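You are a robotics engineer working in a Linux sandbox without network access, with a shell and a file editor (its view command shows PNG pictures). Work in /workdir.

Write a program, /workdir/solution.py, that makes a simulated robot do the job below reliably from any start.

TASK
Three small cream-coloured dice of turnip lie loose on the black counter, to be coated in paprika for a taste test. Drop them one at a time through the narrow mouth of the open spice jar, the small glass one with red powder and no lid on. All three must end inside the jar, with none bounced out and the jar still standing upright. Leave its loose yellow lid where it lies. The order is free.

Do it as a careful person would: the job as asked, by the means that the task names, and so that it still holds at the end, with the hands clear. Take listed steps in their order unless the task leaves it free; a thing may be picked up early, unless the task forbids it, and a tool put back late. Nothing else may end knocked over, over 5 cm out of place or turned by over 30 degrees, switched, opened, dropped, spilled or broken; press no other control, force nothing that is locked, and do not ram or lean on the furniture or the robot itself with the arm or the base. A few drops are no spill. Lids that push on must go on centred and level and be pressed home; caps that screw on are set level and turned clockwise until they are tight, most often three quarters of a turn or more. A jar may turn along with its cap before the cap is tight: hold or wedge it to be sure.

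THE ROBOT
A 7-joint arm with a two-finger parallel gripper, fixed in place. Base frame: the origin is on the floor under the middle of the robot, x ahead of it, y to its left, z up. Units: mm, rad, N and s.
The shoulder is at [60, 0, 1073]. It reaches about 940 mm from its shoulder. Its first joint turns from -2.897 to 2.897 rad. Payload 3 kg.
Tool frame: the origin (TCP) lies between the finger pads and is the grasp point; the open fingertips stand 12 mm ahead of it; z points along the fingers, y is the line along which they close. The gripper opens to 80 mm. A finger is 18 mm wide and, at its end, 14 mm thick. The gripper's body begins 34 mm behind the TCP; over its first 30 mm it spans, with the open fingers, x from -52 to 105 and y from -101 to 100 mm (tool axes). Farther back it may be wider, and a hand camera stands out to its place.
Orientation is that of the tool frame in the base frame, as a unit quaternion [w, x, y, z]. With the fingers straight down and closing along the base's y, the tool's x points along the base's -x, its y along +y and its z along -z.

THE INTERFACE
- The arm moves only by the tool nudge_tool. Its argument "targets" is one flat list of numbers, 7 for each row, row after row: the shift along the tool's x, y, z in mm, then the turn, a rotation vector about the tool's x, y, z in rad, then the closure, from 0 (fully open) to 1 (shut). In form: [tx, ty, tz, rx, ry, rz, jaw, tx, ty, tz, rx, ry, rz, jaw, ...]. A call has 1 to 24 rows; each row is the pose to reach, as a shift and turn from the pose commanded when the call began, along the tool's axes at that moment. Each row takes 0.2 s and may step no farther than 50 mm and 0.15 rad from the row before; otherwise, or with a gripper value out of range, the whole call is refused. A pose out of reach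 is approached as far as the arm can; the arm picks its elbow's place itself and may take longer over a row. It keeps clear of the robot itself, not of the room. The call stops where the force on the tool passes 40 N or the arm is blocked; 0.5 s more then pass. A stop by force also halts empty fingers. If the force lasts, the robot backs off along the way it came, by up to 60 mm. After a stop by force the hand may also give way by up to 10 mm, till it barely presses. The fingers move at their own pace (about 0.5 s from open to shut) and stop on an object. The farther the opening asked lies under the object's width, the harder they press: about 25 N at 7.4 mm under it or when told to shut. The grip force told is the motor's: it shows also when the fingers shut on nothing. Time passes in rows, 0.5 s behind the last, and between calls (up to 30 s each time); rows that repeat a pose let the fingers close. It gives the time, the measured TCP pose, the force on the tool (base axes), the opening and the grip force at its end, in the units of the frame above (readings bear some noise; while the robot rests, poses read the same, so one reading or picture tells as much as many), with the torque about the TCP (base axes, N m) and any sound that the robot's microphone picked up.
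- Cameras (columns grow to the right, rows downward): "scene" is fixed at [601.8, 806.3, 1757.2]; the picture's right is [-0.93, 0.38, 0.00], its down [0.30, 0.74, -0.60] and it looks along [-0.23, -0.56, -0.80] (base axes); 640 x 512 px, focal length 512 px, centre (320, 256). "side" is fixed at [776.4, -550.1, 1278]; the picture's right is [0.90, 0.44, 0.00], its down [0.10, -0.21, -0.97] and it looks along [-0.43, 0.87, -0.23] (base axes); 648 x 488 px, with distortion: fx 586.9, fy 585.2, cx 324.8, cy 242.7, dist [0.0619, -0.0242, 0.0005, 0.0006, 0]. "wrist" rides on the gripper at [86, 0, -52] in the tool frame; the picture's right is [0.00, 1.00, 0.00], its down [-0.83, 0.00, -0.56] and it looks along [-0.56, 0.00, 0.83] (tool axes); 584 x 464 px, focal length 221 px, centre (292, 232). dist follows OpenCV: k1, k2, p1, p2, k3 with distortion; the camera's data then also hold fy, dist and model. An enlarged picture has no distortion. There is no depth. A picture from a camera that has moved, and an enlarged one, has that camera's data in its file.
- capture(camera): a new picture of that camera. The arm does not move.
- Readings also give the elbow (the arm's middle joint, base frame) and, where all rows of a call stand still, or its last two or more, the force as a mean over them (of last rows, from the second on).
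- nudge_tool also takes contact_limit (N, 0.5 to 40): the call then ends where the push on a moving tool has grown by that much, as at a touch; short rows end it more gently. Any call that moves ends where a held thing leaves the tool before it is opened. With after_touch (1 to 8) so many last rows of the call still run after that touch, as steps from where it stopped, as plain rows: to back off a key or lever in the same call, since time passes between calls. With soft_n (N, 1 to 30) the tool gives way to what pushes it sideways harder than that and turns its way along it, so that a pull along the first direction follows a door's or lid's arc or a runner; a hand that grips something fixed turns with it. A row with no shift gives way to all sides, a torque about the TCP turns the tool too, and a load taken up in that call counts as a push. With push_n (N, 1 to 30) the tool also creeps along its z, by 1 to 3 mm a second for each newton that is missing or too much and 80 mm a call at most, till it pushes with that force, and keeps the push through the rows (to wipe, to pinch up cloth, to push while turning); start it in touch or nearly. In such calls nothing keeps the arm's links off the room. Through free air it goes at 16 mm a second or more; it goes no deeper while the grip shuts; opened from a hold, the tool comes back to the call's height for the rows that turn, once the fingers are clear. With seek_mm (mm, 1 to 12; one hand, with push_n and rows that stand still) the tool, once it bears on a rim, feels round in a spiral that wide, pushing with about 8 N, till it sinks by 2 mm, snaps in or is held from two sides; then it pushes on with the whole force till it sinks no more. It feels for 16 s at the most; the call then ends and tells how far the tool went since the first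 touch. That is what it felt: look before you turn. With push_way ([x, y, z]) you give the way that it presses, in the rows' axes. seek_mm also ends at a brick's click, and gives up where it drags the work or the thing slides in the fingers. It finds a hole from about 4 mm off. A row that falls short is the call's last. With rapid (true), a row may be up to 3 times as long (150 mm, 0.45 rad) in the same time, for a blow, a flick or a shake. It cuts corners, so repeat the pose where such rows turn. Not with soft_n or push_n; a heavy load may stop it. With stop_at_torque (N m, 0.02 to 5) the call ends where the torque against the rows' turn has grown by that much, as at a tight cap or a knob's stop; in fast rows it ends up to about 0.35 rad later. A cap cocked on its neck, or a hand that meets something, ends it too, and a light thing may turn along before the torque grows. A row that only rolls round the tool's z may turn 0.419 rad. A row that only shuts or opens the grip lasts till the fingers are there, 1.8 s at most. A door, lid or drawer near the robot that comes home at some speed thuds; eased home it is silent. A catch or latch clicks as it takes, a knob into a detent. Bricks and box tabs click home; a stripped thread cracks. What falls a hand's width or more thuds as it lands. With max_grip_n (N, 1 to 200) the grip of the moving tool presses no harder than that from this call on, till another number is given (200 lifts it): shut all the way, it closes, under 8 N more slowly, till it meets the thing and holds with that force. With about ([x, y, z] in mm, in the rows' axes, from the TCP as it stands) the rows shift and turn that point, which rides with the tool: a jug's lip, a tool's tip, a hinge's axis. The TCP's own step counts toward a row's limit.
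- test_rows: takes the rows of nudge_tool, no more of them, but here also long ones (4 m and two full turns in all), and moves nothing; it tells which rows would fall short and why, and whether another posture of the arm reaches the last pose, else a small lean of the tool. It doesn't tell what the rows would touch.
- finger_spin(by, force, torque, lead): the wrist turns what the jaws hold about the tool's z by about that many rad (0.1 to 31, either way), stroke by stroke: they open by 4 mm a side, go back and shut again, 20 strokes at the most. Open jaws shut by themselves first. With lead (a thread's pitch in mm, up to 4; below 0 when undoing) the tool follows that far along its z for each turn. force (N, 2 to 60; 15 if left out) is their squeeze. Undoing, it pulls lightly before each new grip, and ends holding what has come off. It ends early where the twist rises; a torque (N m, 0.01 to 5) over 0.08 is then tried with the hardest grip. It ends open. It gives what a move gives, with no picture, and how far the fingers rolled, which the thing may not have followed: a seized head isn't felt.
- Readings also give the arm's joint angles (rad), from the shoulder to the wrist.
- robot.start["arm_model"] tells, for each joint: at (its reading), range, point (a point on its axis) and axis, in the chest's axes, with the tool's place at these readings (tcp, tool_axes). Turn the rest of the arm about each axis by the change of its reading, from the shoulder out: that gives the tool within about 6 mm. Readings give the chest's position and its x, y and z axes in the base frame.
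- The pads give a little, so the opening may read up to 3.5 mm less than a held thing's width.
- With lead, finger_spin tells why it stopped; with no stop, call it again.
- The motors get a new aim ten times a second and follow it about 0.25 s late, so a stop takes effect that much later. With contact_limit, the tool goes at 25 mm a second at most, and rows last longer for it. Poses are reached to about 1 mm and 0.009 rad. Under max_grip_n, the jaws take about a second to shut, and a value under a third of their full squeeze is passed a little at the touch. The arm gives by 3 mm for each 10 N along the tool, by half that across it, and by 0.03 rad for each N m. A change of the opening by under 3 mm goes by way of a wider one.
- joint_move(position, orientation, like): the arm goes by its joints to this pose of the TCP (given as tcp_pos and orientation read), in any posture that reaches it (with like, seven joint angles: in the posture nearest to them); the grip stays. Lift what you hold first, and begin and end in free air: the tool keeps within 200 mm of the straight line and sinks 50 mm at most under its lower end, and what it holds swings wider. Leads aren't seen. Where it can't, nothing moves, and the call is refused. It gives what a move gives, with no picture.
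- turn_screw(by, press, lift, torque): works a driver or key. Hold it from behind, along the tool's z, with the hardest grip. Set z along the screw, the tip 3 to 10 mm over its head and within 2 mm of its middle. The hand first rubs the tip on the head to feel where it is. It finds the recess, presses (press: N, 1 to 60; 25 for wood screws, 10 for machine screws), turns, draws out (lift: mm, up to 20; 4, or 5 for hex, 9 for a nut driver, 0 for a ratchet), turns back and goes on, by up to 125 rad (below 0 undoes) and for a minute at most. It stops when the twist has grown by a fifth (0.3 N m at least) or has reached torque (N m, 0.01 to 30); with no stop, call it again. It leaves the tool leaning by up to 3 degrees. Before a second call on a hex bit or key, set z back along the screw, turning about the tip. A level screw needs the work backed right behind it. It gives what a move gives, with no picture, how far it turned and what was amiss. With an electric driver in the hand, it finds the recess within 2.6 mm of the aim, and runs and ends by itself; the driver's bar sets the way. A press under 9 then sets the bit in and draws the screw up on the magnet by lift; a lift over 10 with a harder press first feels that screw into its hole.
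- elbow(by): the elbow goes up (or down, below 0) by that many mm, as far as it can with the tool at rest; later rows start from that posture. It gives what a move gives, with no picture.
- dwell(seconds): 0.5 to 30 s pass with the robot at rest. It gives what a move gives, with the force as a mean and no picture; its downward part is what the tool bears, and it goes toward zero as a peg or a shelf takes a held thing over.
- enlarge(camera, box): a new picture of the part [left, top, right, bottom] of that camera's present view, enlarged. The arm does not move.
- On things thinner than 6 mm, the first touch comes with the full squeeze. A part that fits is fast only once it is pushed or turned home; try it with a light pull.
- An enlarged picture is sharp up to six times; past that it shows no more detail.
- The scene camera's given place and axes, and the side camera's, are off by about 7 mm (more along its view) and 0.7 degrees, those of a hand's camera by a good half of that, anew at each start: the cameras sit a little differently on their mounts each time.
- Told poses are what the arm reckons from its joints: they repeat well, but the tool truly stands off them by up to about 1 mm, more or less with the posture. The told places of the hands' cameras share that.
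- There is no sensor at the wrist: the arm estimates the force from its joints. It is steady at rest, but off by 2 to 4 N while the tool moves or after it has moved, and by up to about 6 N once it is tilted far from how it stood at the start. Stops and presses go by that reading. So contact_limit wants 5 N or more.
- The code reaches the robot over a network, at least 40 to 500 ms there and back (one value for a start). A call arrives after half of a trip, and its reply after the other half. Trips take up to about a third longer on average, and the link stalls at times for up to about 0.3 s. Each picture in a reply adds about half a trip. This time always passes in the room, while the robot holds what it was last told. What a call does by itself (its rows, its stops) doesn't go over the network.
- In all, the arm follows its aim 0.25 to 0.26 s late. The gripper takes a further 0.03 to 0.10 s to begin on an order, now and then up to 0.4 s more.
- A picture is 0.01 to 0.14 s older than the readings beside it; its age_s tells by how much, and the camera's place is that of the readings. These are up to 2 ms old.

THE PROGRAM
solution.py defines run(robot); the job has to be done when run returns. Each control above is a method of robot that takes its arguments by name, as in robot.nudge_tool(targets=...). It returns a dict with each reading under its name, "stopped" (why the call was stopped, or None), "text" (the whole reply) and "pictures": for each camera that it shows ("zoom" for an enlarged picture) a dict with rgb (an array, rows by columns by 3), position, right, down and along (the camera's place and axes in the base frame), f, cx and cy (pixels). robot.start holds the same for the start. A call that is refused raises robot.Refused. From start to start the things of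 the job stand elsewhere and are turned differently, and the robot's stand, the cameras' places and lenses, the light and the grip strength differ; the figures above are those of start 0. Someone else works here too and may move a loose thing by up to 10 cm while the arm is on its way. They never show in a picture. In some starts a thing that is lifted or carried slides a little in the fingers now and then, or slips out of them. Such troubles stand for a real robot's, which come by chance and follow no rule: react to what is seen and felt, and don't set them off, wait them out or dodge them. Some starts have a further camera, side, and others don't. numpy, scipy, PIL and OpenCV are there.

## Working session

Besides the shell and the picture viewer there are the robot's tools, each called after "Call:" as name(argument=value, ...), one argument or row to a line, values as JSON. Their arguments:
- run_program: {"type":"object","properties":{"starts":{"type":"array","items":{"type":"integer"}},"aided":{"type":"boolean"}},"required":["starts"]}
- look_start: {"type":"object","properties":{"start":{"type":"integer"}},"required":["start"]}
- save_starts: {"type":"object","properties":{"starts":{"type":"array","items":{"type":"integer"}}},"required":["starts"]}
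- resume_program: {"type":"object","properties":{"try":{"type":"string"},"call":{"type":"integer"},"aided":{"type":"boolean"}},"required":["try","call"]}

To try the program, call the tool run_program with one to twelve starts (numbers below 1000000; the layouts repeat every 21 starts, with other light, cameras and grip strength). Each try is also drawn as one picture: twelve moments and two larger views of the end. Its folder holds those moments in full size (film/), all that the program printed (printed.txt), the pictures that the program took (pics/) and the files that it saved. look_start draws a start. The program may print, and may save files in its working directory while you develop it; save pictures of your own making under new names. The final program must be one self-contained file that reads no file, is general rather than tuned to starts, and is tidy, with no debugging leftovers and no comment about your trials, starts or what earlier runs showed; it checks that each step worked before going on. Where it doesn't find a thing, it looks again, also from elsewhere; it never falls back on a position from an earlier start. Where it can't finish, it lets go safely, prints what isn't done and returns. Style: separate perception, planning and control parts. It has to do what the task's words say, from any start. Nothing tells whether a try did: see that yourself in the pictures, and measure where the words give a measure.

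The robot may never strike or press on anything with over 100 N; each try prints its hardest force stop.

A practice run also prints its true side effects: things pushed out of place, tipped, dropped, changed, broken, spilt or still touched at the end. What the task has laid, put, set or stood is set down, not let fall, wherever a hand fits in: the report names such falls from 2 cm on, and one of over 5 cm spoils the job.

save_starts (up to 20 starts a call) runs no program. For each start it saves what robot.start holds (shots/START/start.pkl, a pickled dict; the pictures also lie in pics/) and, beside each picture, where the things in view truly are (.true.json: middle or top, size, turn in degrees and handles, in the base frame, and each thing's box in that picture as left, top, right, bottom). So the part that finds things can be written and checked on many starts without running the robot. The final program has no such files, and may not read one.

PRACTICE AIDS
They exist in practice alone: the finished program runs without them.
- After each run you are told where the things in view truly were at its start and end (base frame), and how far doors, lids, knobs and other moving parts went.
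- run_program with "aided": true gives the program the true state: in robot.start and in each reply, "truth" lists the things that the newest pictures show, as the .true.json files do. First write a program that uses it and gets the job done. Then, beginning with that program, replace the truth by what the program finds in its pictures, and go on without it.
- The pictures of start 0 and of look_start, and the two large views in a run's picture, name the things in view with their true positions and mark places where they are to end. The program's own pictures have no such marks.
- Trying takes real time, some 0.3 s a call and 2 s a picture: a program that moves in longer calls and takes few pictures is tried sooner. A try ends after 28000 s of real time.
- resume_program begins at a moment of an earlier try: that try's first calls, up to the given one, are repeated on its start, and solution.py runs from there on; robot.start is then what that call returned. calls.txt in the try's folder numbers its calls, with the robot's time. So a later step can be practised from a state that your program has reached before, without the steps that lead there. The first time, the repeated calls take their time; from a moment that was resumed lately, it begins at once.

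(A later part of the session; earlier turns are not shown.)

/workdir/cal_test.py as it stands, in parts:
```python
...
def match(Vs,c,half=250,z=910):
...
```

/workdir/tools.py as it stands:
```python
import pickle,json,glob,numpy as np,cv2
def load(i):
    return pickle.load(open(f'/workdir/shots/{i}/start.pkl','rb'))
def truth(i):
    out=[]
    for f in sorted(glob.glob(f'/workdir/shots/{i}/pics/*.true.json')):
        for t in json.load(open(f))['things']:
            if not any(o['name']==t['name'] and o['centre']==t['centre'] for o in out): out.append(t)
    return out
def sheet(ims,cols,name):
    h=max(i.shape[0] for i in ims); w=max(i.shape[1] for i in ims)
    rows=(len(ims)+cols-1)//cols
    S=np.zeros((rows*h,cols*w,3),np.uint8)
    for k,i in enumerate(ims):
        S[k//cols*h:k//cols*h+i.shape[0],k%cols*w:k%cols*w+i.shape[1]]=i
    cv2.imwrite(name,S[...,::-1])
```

View /workdir/pics/a.png

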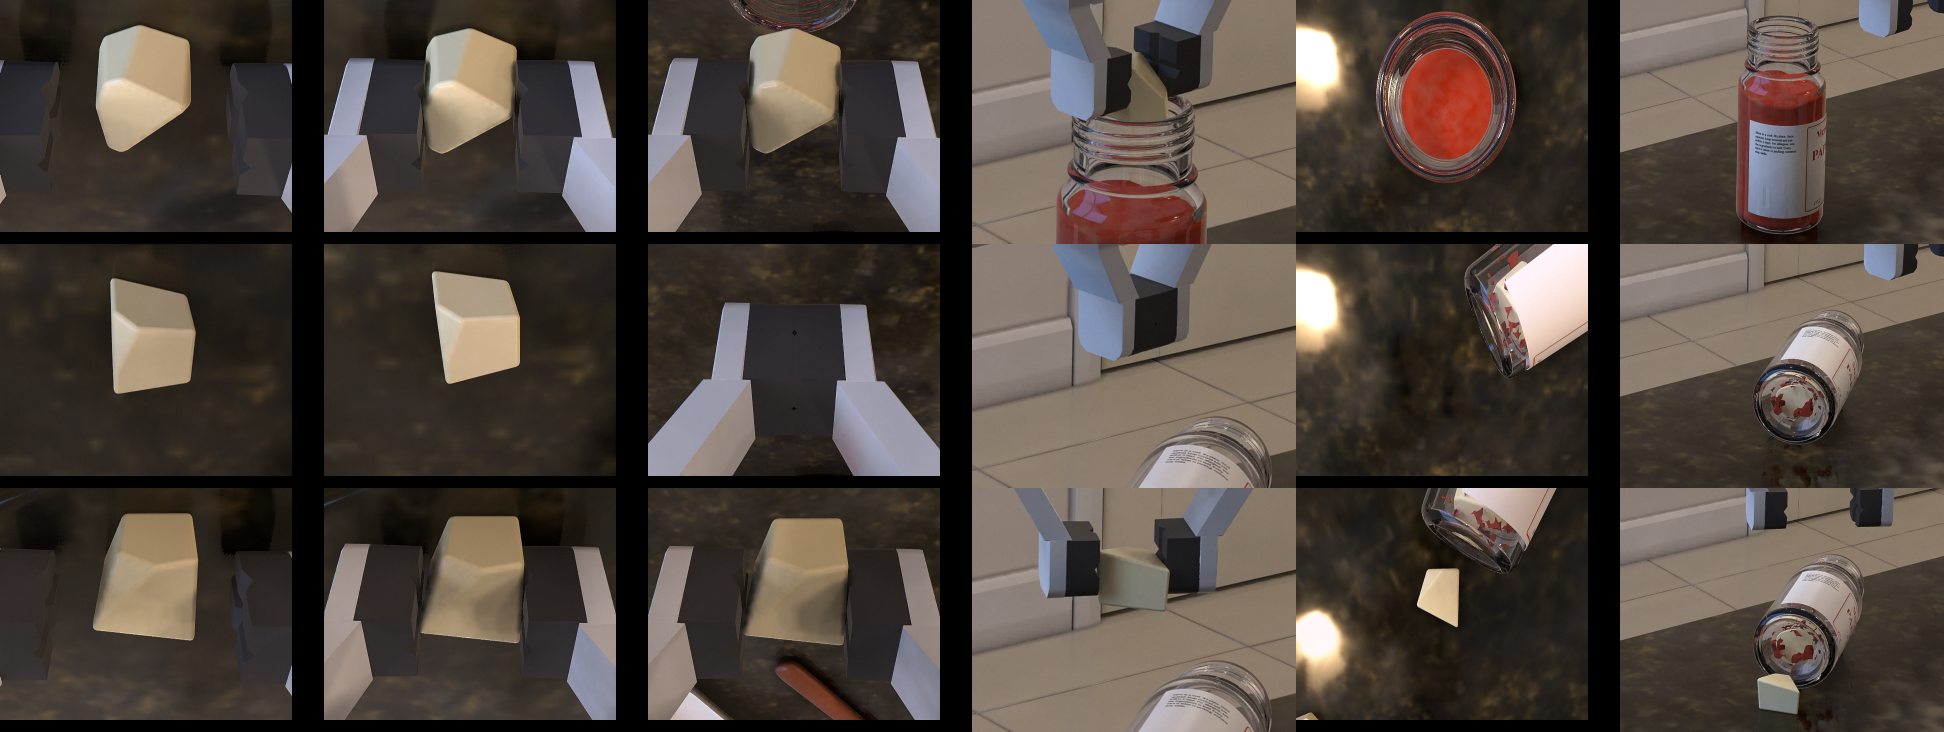

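```bash
mkdir -p /workdir/src; cd /workdir/src; cat > a_head.py <<'E'
"""Drop three turnip dice, one at a time, into the open paprika jar.

Perception  calibrates the wrist camera on the counter's speckles, finds jar and dice,
            carves each die's shape from its outlines and watches it in the fingers.
Planning    chooses viewpoints and grasps that are in reach and clear of other things.
Control     moves the arm and runs the job, checking each step before the next.

Units are mm, rad and N; places are in the base frame unless said otherwise.
"""
import itertools
from dataclasses import dataclass, field, replace

import cv2
import numpy as np
from scipy.optimize import least_squares
from scipy.spatial import ConvexHull, HalfspaceIntersection, QhullError
from scipy.spatial.transform import Rotation

# The things of the job. Heights are over the counter.
DICE = 3
COUNTER_Z = 910.0
DIE_MIDDLE = 8.0
DIE_TALLEST = 21.0
JAR_HEIGHT = 100.0
JAR_RADIUS = 21.5
JAR_SHOULDER = 80.0
NECK_RADIUS = 17.5
MOUTH_RADIUS = 15.0

# The robot. Places on the hand are in the tool frame.
SHOULDER = np.array([60.0, 0.0, 1073.0])
UPPER_ARM, FOREARM = 326.6, 392.8
WRIST_BACK, WRIST_OFFSET = 207.0, 88.0
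ROLL_RANGE = (-1.8, 3.35)
FULL_OPENING = 80.0
FINGERTIP = 12.0
PAD_HALF_WIDTH = 9.0
PAD_HEEL = -6.0
CAMERA_PLACE = np.array([86.0, 0.0, -52.0])
CAMERA_AXES = np.array([[0.0, 1.0, 0.0], [-0.826, 0.0, -0.563], [-0.563, 0.0, 0.826]]).T
FINGER_ROW = 0.25  # below this slope from its axis, the wrist camera sees the fingers

UP = np.array([0.0, 0.0, 1.0])


# ======================================================================================
# Geometry
# ======================================================================================

def heading(angle):
    return np.array([np.cos(angle), np.sin(angle), 0.0])


def bearing(point):
    """Direction of a point as seen from the shoulder."""
    return float(np.arctan2(point[1] - SHOULDER[1], point[0] - SHOULDER[0]))


def flat_distance(a, b):
    return np.linalg.norm(np.asarray(a)[..., :2] - np.asarray(b)[..., :2], axis=-1)


def at_height(point, z):
    return np.array([point[0], point[1], z], float)


def plane_grid(centre, half, step):
    """Level square of points round a centre; columns run along x, rows along y."""
    ticks = np.arange(-half, half + step / 2, step)
    x, y = np.meshgrid(ticks, ticks)
    return np.stack([x, y, np.zeros_like(x)], -1) + centre


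def enclosing_circle(points):
    """Centre and radius of the smallest circle round points seen from above."""
    origin = points[0, :2]
    centre, radius = cv2.minEnclosingCircle(((points[:, :2] - origin) * 100).astype(np.float32))
    return origin + np.array(centre) / 100, radius / 100


@dataclass(frozen=True)
class Pose:
    """Tool pose: fingers down, turned by yaw, then leant so that they point along lean."""
    place: np.ndarray
    yaw: float
    lean: np.ndarray = field(default_factory=lambda: np.zeros(3))

    @property
    def axes(self):
        turn = Rotation.from_rotvec(np.cross(self.lean, UP)) * Rotation.from_rotvec(self.yaw * UP)
        return turn.as_matrix() * [-1.0, 1.0, -1.0]

    @staticmethod
    def from_axes(place, axes, yaw_near):
        level = axes[:, 2] * [1.0, 1.0, 0.0]
        sine = np.linalg.norm(level)
        lean = level * np.arctan2(sine, -axes[2, 2]) / max(sine, 1e-9)
        ahead = -Rotation.from_rotvec(np.cross(UP, lean)).apply(axes[:, 0])
        turn = np.arctan2(ahead[1], ahead[0]) - yaw_near
        return Pose(np.array(place, float), yaw_near + (turn + np.pi) % (2 * np.pi) - np.pi, lean)

    def to_base(self, points):
        return self.place + points @ self.axes.T

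    def to_tool(self, points):
        return (points - self.place) @ self.axes

    def at(self, place):
        return replace(self, place=np.array(place, float))

    def raised_to(self, z):
        return self.at(at_height(self.place, z))

    def swung(self, angle):
        """The same pose turned about the vertical, so that what it holds stays level."""
        return Pose(self.place, self.yaw + angle, Rotation.from_rotvec(angle * UP).apply(self.lean))

    def toward(self, other, share):
        return Pose(self.place + share * (other.place - self.place),
                    self.yaw + share * (other.yaw - self.yaw),
                    self.lean + share * (other.lean - self.lean))


E
cat > b_perc.py <<'E'
# ======================================================================================
# Perception
# ======================================================================================

class View:
    """A picture with its camera; mount_error (shift, turn) corrects the camera's told pose."""

    def __init__(self, picture, mount_error=np.zeros(6), on_wrist=True):
        self.rgb = np.ascontiguousarray(picture["rgb"])
        self.focal = float(picture["f"])
        self.centre = np.array([picture["cx"], picture["cy"]], float) - 0.5
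        self.on_wrist = on_wrist
        self.told_place = np.array(picture["position"], float)
        told = np.stack([picture["right"], picture["down"], picture["along"]], 1)
        self.told_axes = Rotation.from_matrix(told).as_matrix()
        self.correct(mount_error)

    def correct(self, mount_error):
        self.place = self.told_place + self.told_axes @ mount_error[:3]
        self.axes = self.told_axes @ Rotation.from_rotvec(mount_error[3:]).as_matrix()

    def depth(self, points):
        return (points - self.place) @ self.axes[:, 2]

    def project(self, points):
        local = (points - self.place) @ self.axes
        return self.focal * local[..., :2] / np.maximum(local[..., 2:], 1e-3) + self.centre

    def rays(self, pixels):
        slopes = (pixels - self.centre) / self.focal
        return np.concatenate([slopes, np.ones_like(slopes[..., :1])], -1) @ self.axes.T

    def on_level(self, pixels, z):
        rays = self.rays(pixels)
        return self.place + rays * (z - self.place[2]) / np.minimum(rays[..., 2:], -1e-6)

    def shows(self, pixels):
        """Whether pixels lie in the picture and off the open fingers."""
        height, width = self.rgb.shape[:2]
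        u, v = pixels[..., 0], pixels[..., 1]
        inside = (u > 1) & (u < width - 2) & (v > 1) & (v < height - 2)
        if not self.on_wrist:
            return inside
        slopes = (pixels - self.centre) / self.focal
        between_fingers = (abs(slopes[..., 0]) < 0.3) & (slopes[..., 1] < 0.8)
        return inside & ((slopes[..., 1] < FINGER_ROW) | between_fingers)

    def sample(self, image, points):
        """Values of an image of this view at a 2D array of points, and which of them show."""
        pixels = self.project(points)
        maps = np.clip(pixels, -10, 5000).astype(np.float32)
        return cv2.remap(image, maps[..., 0], maps[..., 1], cv2.INTER_LINEAR), self.shows(pixels)


def blur(image, sigma):
    return cv2.GaussianBlur(image.astype(np.float32), (0, 0), sigma)


def disc(radius):
    return cv2.getStructuringElement(cv2.MORPH_ELLIPSE, (2 * radius + 1, 2 * radius + 1))


# ---- Calibration of the wrist camera -------------------------------------------------

def speckle_matches(views, centre):
    """Pixels that show the same counter speckles, for each pair of views."""
    half, search = 16, 12
    grid = plane_grid(centre, 260, 1.0)
    speckles, usable = [], []
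    for view in views:
        flat, shown = view.sample(view.rgb.astype(np.float32), grid)
        yellow = flat[..., 0] + flat[..., 1] - flat[..., 2]
        speckles.append(blur(yellow, 1.2) - blur(yellow, 5))
        steep = (view.place[2] - centre[2]) / np.linalg.norm(grid - view.place, axis=-1) > 0.55
        good = shown & steep & (blur(flat.max(-1), 1.5) < 130)
        usable.append(cv2.erode(good.astype(np.uint8), np.ones((2 * half + 9,) * 2), borderValue=0))
    wide = half + search
    spots = list(itertools.product(range(wide, len(grid) - wide, 24), repeat=2))
    matches = []
    for i, j in itertools.combinations(range(len(views)), 2):
        pairs = []
        for y, x in spots:
            if not (usable[i][y, x] and usable[j][y, x]):
                continue
            fit = cv2.matchTemplate(speckles[j][y - wide:y + wide + 1, x - wide:x + wide + 1],
                                    speckles[i][y - half:y + half + 1, x - half:x + half + 1],
                                    cv2.TM_CCOEFF_NORMED)
            _, best, _, (u, v) = cv2.minMaxLoc(fit)
            if best > 0.6 and 0 < u < 2 * search and 0 < v < 2 * search:
                shift = [u + peak_offset(fit[v, u - 1:u + 2]) - search,
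                         v + peak_offset(fit[v - 1:v + 2, u]) - search, 0.0]
                pairs.append((grid[y, x], grid[y, x] + shift))
        if len(pairs) > 3:
            pairs = np.array(pairs)
            matches.append((views[i], views[i].project(pairs[:, 0]),
                            views[j], views[j].project(pairs[:, 1])))
    return matches


def peak_offset(three):
    return 0.5 * (three[0] - three[2]) / min(three[0] - 2 * three[1] + three[2], -1e-6)


def calibrate(views, centre):
    """The wrist camera's mount error and the counter's height, or None if the views disagree."""
    def residuals(x):
        for view in views:
            view.correct(x[:6])
        z = COUNTER_Z + x[6]
        gaps = [(a.on_level(pa, z) - b.on_level(pb, z))[:, :2].ravel() for a, pa, b, pb in matches]
        return np.concatenate(gaps + [x / [10, 10, 10, 0.02, 0.02, 0.02, 1.0]])

    x = np.zeros(7)
    for _ in range(2):
        matches = speckle_matches(views, at_height(centre, COUNTER_Z))
        if sum(len(match[1]) for match in matches) < 150:
            return None
        x = least_squares(residuals, x, loss="soft_l1", f_scale=0.3,
                          x_scale=[1, 1, 1, 0.005, 0.005, 0.005, 1]).x
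    if np.median(abs(residuals(x))) > 0.5:
        return None
    return x[:6], COUNTER_Z + x[6]


# ---- The jar -------------------------------------------------------------------------

def paprika(rgb):
    """How much each pixel looks like the powder, from 0 to 1."""
    red, green, blue = np.moveaxis(blur(rgb, 0.6), -1, 0)
    purity = (red - np.maximum(green, blue)) / (red + 25)
    return np.clip((purity - 0.28) / 0.16, 0, 1)


def jar_evidence(view, grid):
    """For each point of a grid on the counter: does a slim red column stand there, and is it seen?"""
    red = paprika(view.rgb)
    red_or_label = np.maximum(red, np.clip((blur(view.rgb, 0.6).min(-1) - 70) / 40, 0, 1))
    sight = (grid - view.place) * [1, 1, 0]
    sight /= np.linalg.norm(sight, axis=-1, keepdims=True) + 1e-6
    across = np.cross(sight, UP)

    def mean(image, spots):
        return np.mean([view.sample(image, grid + a * across + s * sight + z * UP)[0]
                        for a, s, z in spots], 0)

    top = mean(red, [(0, -12, 70), (-11, -10, 68), (11, -10, 68), (0, 0, 68)])
    body = mean(red_or_label, [(a, -15, z) for a in (-10, 10) for z in (12, 28, 44)])
    beside = mean(np.maximum(red, 0.5 * red_or_label),
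                  [(a, 0, z) for a in (-31, 31) for z in (25, 45, 65)] + [(0, 30, 85), (0, -36, 0)])
    shown = view.shows(view.project(grid + 70 * UP)) & view.shows(view.project(grid + 10 * UP))
    return top * (0.4 + 0.6 * body) - beside, shown


def find_jar(views, counter_z):
    """Rough place of the jar's foot, or None."""
    grid = plane_grid(at_height(SHOULDER, counter_z), 900, 5.0)
    evidence, shown = map(np.array, zip(*[jar_evidence(view, grid) for view in views]))
    score = (evidence * shown).sum(0) / (shown.sum(0) + 0.5)
    reach = flat_distance(grid, SHOULDER)
    score = blur(np.where((reach > 280) & (reach < 880), score, 0), 0.8)
    best = np.unravel_index(score.argmax(), score.shape)
    return grid[best] if score[best] > 0.3 else None


def jar_axis(view, guess):
    """Foot of the jar from a view down its neck: the centre of its rings. None if it isn't there."""
    step = 0.2
    grid = plane_grid(guess + 88 * UP, 36, step)
    flat, _ = view.sample(view.rgb, grid)
    powder = cv2.morphologyEx((paprika(flat) > 0.8).astype(np.uint8), cv2.MORPH_OPEN, disc(12))
    inside = cv2.distanceTransform(powder, cv2.DIST_L2, 5) * step
    if not 7 < inside.max() < JAR_RADIUS + 3:
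        return None
    centre = grid[np.unravel_index(inside.argmax(), inside.shape)][:2]
    smooth = blur(flat[..., 0], 1.5)
    slope = np.stack(np.gradient(smooth)[::-1], -1).reshape(-1, 2)
    strength = np.linalg.norm(slope, axis=1)
    edges = strength > 2.0
    points = grid.reshape(-1, 3)[edges, :2]
    along = (slope[edges] / strength[edges, None])[:, ::-1] * [1, -1]
    for tolerance in (4.0, 3.0, 2.0, 1.5, 1.0, 1.0):
        radius = np.linalg.norm(points - centre, axis=1)
        miss = ((points - centre) * along).sum(1)
        weight = (radius > 10) * (radius < 24) * np.minimum(strength[edges], 8)
        weight = weight / (1 + (miss / tolerance) ** 2) ** 2
        if weight.sum() < 500:
            return None
        normal = along.T * weight
        centre = centre + np.linalg.lstsq(normal @ along, normal @ miss, rcond=None)[0]
    return at_height(centre, guess[2])


def mouth_is_clear(view, jar):
    """Whether only powder shows down the neck."""
    grid = plane_grid(jar + 88 * UP, 10, 0.5)
    red, _ = view.sample(paprika(view.rgb), grid)
    return red[flat_distance(grid, jar) < 10].mean() > 0.85


# ---- The dice ------------------------------------------------------------------------

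def pale_spots(view, counter_z):
    """Places of die-sized, cream spots with a dark surround."""
    rgb = blur(view.rgb, 0.6)
    light = rgb[..., :2].mean(-1)
    raised = cv2.morphologyEx(light, cv2.MORPH_TOPHAT, disc(16))
    mask = (raised > np.maximum(40, 0.45 * cv2.dilate(raised, disc(3)))).astype(np.uint8)
    count, labels, stats, middles = cv2.connectedComponentsWithStats(mask, connectivity=4)
    places = []
    for k in range(1, count):
        if not 12 <= stats[k, cv2.CC_STAT_AREA] <= 1500 or not view.shows(middles[k]):
            continue
        place = view.on_level(middles[k], counter_z + DIE_MIDDLE)
        if not 250 < flat_distance(place, SHOULDER) < 1000:
            continue
        spot = (labels == k).astype(np.uint8)
        rays = view.rays(np.argwhere(spot)[:, ::-1].astype(float))
        ball = rays / np.linalg.norm(rays, axis=1, keepdims=True) * np.linalg.norm(place - view.place)
        narrow, wide = 4 * np.sqrt(np.linalg.eigvalsh(np.cov(ball.T))[1:])
        ring = (cv2.dilate(spot, disc(4)) > cv2.dilate(spot, disc(2)))
        red, green, blue = rgb[spot > 0].mean(0)
        sized = narrow > 11 and 15 < wide < 33
        cream = 0.75 < green / red < 1.2 and 0.45 < blue / red < 1.2
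        if sized and cream and np.percentile(light[ring], 65) < 0.55 * light[spot > 0].mean():
            places.append(place)
    return places


def find_dice(views, counter_z):
    """Places where several views agree on a pale spot, the surest first; glare doesn't stay put."""
    groups = []
    for view in views:
        for place in pale_spots(view, counter_z):
            near = [group for group in groups if flat_distance(np.mean(group, 0), place) < 11]
            if near:
                near[0].append(place)
            else:
                groups.append([place])
    groups.sort(key=len, reverse=True)
    return [np.mean(group, 0) for group in groups if len(group) > 1]


def sharp_edges(rgb):
    """Strength of crisp edges; speckles and glare are soft in an enlarged picture."""
    def steepness(sigma):
        rows, columns = np.gradient(blur(rgb, sigma), axis=(0, 1))
        return np.sqrt((rows ** 2 + columns ** 2).mean(-1))

    return steepness(1.3) - steepness(3.5)


def die_outline(view, guess):
    """Convex outline in pixels of the die near a place, or None where it doesn't stand out."""
    scale = view.focal / view.depth(guess)
    edges = sharp_edges(view.rgb)
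    noise = np.percentile(edges, 90)
    light = blur(view.rgb[..., 0], 1.3)
    for threshold in (max(2.0, 2.5 * noise), max(3.5, 3.5 * noise), max(6.0, 5.0 * noise)):
        mask = cv2.morphologyEx((edges > threshold).astype(np.uint8), cv2.MORPH_CLOSE, disc(2))
        for contour in cv2.findContours(mask, cv2.RETR_LIST, cv2.CHAIN_APPROX_NONE)[0][::-1]:
            hull = cv2.convexHull(contour)
            if not 180 < cv2.contourArea(hull) / scale ** 2 < 800:
                continue
            if cv2.pointPolygonTest(hull, tuple(map(float, view.project(guess))), True) < -3 * scale:
                continue
            outline = snap_outline(hull, mask, light)
            if outline is not None:
                return outline
    return None


def snap_outline(hull, edge_mask, light):
    """Shrink a hull onto the middle of its edge; None unless it is a closed edge round a pale thing."""
    filled = cv2.fillConvexPoly(np.zeros_like(edge_mask), hull, 1)
    core = cv2.erode(filled, disc(2))
    border = core > cv2.erode(core, disc(1))
    outside = cv2.dilate(filled, disc(6)) > cv2.dilate(filled, disc(2))
    touches_frame = filled[[0, -1]].any() or filled[:, [0, -1]].any()
    if touches_frame or cv2.dilate(edge_mask, disc(1))[border].mean() < 0.88:
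        return None
    if np.median(light[core > 0]) < 1.25 * np.percentile(light[outside], 25):
        return None
    contour = max(cv2.findContours(core, cv2.RETR_EXTERNAL, cv2.CHAIN_APPROX_NONE)[0], key=len)
    return cv2.approxPolyDP(cv2.convexHull(contour), 1.0, True)[:, 0].astype(float)


E
cd ..; cat > t_out.py <<'E'
import sys,glob,json
from tools import *
exec(open('src/a_head.py').read()+open('src/b_perc.py').read())
ims=[]
def show(V,c):
    o=die_outline(V,np.array(c,float)); im=V.rgb.copy()
    if o is not None: cv2.polylines(im,[o.astype(np.int32)],True,(255,0,255),2)
    ims.append(cv2.resize(im,None,fx=.27,fy=.27,interpolation=cv2.INTER_AREA))
for r,st in(('003_start0',0),('006_start17',17)):
    T=[t for t in truth(st) if t['name']=='turnip chunk']
    for l in pickle.load(open(f'runs/{r}/log.pkl','rb'))[(5 if st==0 else 12):]:
        V=View(l['pic']); c=min((t['centre'] for t in T),key=lambda c:np.linalg.norm(V.project(np.array(c))-[292,232])); show(V,c)
sheet(ims,12,'pics/a.png')
x=pickle.load(open('cal17.pkl','rb'))
V=View(pickle.load(open('runs/007_start17/log.pkl','rb'))[4]['pic'],x[:6]); print(jar_axis(V,np.array([260,535,910.])),mouth_is_clear(V,np.array([257,538,910.])))
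V=View(pickle.load(open('runs/003_start0/log.pkl','rb'))[0]['pic'],np.r_[2.44,.49,5.09,np.radians([-.262,-.011,.113])]); print(jar_axis(V,np.array([551,209,911.5])))
import time
for i in range(40):
    s=load(i); T=truth(i); jar=[t['centre'] for t in T if t['name']=='paprika jar'][0]; D=[t['centre'] for t in T if t['name']=='turnip chunk']
    P=s['pictures']; Vs=[View(P[k],on_wrist=k=='wrist') for k in ('scene','wrist')]; t=time.time()
    j1=find_jar(Vs[:1],910); j2=find_jar(Vs,910); f=lambda j:None if j is None else int(flat_distance(j,jar))
    print(i,f(j1),f(j2),[sorted(int(min(flat_distance(p,d) for d in D)) for p in pale_spots(V,910)) for V in Vs],end=' | ' if i%2==0 else '\n')
print(time.time()-t)
E
python3 t_out.py
```

```text
[256.38495919 538.09273141 910.        ] True
[554.90405387 206.76470695 911.5       ]
0 6 5 [[0, 2, 9], [3, 4, 8]] | 1 26 10 [[24, 26, 30], [2, 3]]
2 14 12 [[14, 15, 15, 242], [8, 8, 10]] | 3 2 8 [[6, 7, 8], [9, 9, 11]]
4 16 16 [[3], [3]] | 5 9 9 [[6, 7, 8, 167, 171], [8]]
6 14 14 [[8, 18, 20], [8]] | 7 11 1 [[1, 1, 2], [2, 2, 7]]
8 14 8 [[13, 13, 14], [5, 6, 15, 343, 445]] | 9 23 16 [[15, 17, 19], [3, 6, 11]]
10 24 6 [[18], [5, 7]] | 11 6 8 [[8, 9, 9], [5, 6, 7]]
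12 11 6 [[10, 10, 12], [5, 5, 6]] | 13 None 5 [[11, 11, 14, 228], [5, 7, 120]]
14 4 4 [[1, 4, 4, 63, 260], [2, 5, 7]] | 15 13 13 [[10, 11, 16, 412], [4, 7]]
16 11 2 [[8, 12, 13], [0, 0, 1]] | 17 17 12 [[6, 6, 7], [2, 4, 6]]
18 1 7 [[3, 4, 6, 139], [4, 6, 6]] | 19 10 10 [[5, 6, 6, 559], [6, 6, 7, 288]]
20 18 14 [[13, 14, 15], [2, 4, 4]] | 21 15 10 [[15, 23], [1, 2, 8]]
22 16 6 [[2, 6], [3, 4, 5]] | 23 1 5 [[3, 4, 5], [2, 164]]
24 12 3 [[5, 6, 8, 115], [8, 9]] | 25 None None [[14, 21, 25], [4, 6, 7]]
26 11 7 [[6, 7, 10], [5, 10, 11, 161]] | 27 7 6 [[6, 12, 12], [2, 4, 8]]
28 14 4 [[4, 5, 29], [5, 6]] | 29 19 19 [[14, 14, 18, 298], [9]]
30 29 None [[27, 27, 34], [6, 10, 139]] | 31 17 9 [[10, 12], [7]]
32 4 4 [[5, 8, 8], [2, 5, 256]] | 33 11 4 [[1, 3, 4], [5, 9, 15]]
34 12 5 [[12, 12], [4, 5]] | 35 6 1 [[9, 10, 12], [4, 5, 267]]
36 10 10 [[1, 3, 4], [3]] | 37 17 13 [[12, 12, 13], [4, 5, 6]]
38 23 2 [[12, 13, 14], [0, 2, 3]] | 39 16 16 [[9, 14, 15], [2, 6]]
0.5235123634338379
```

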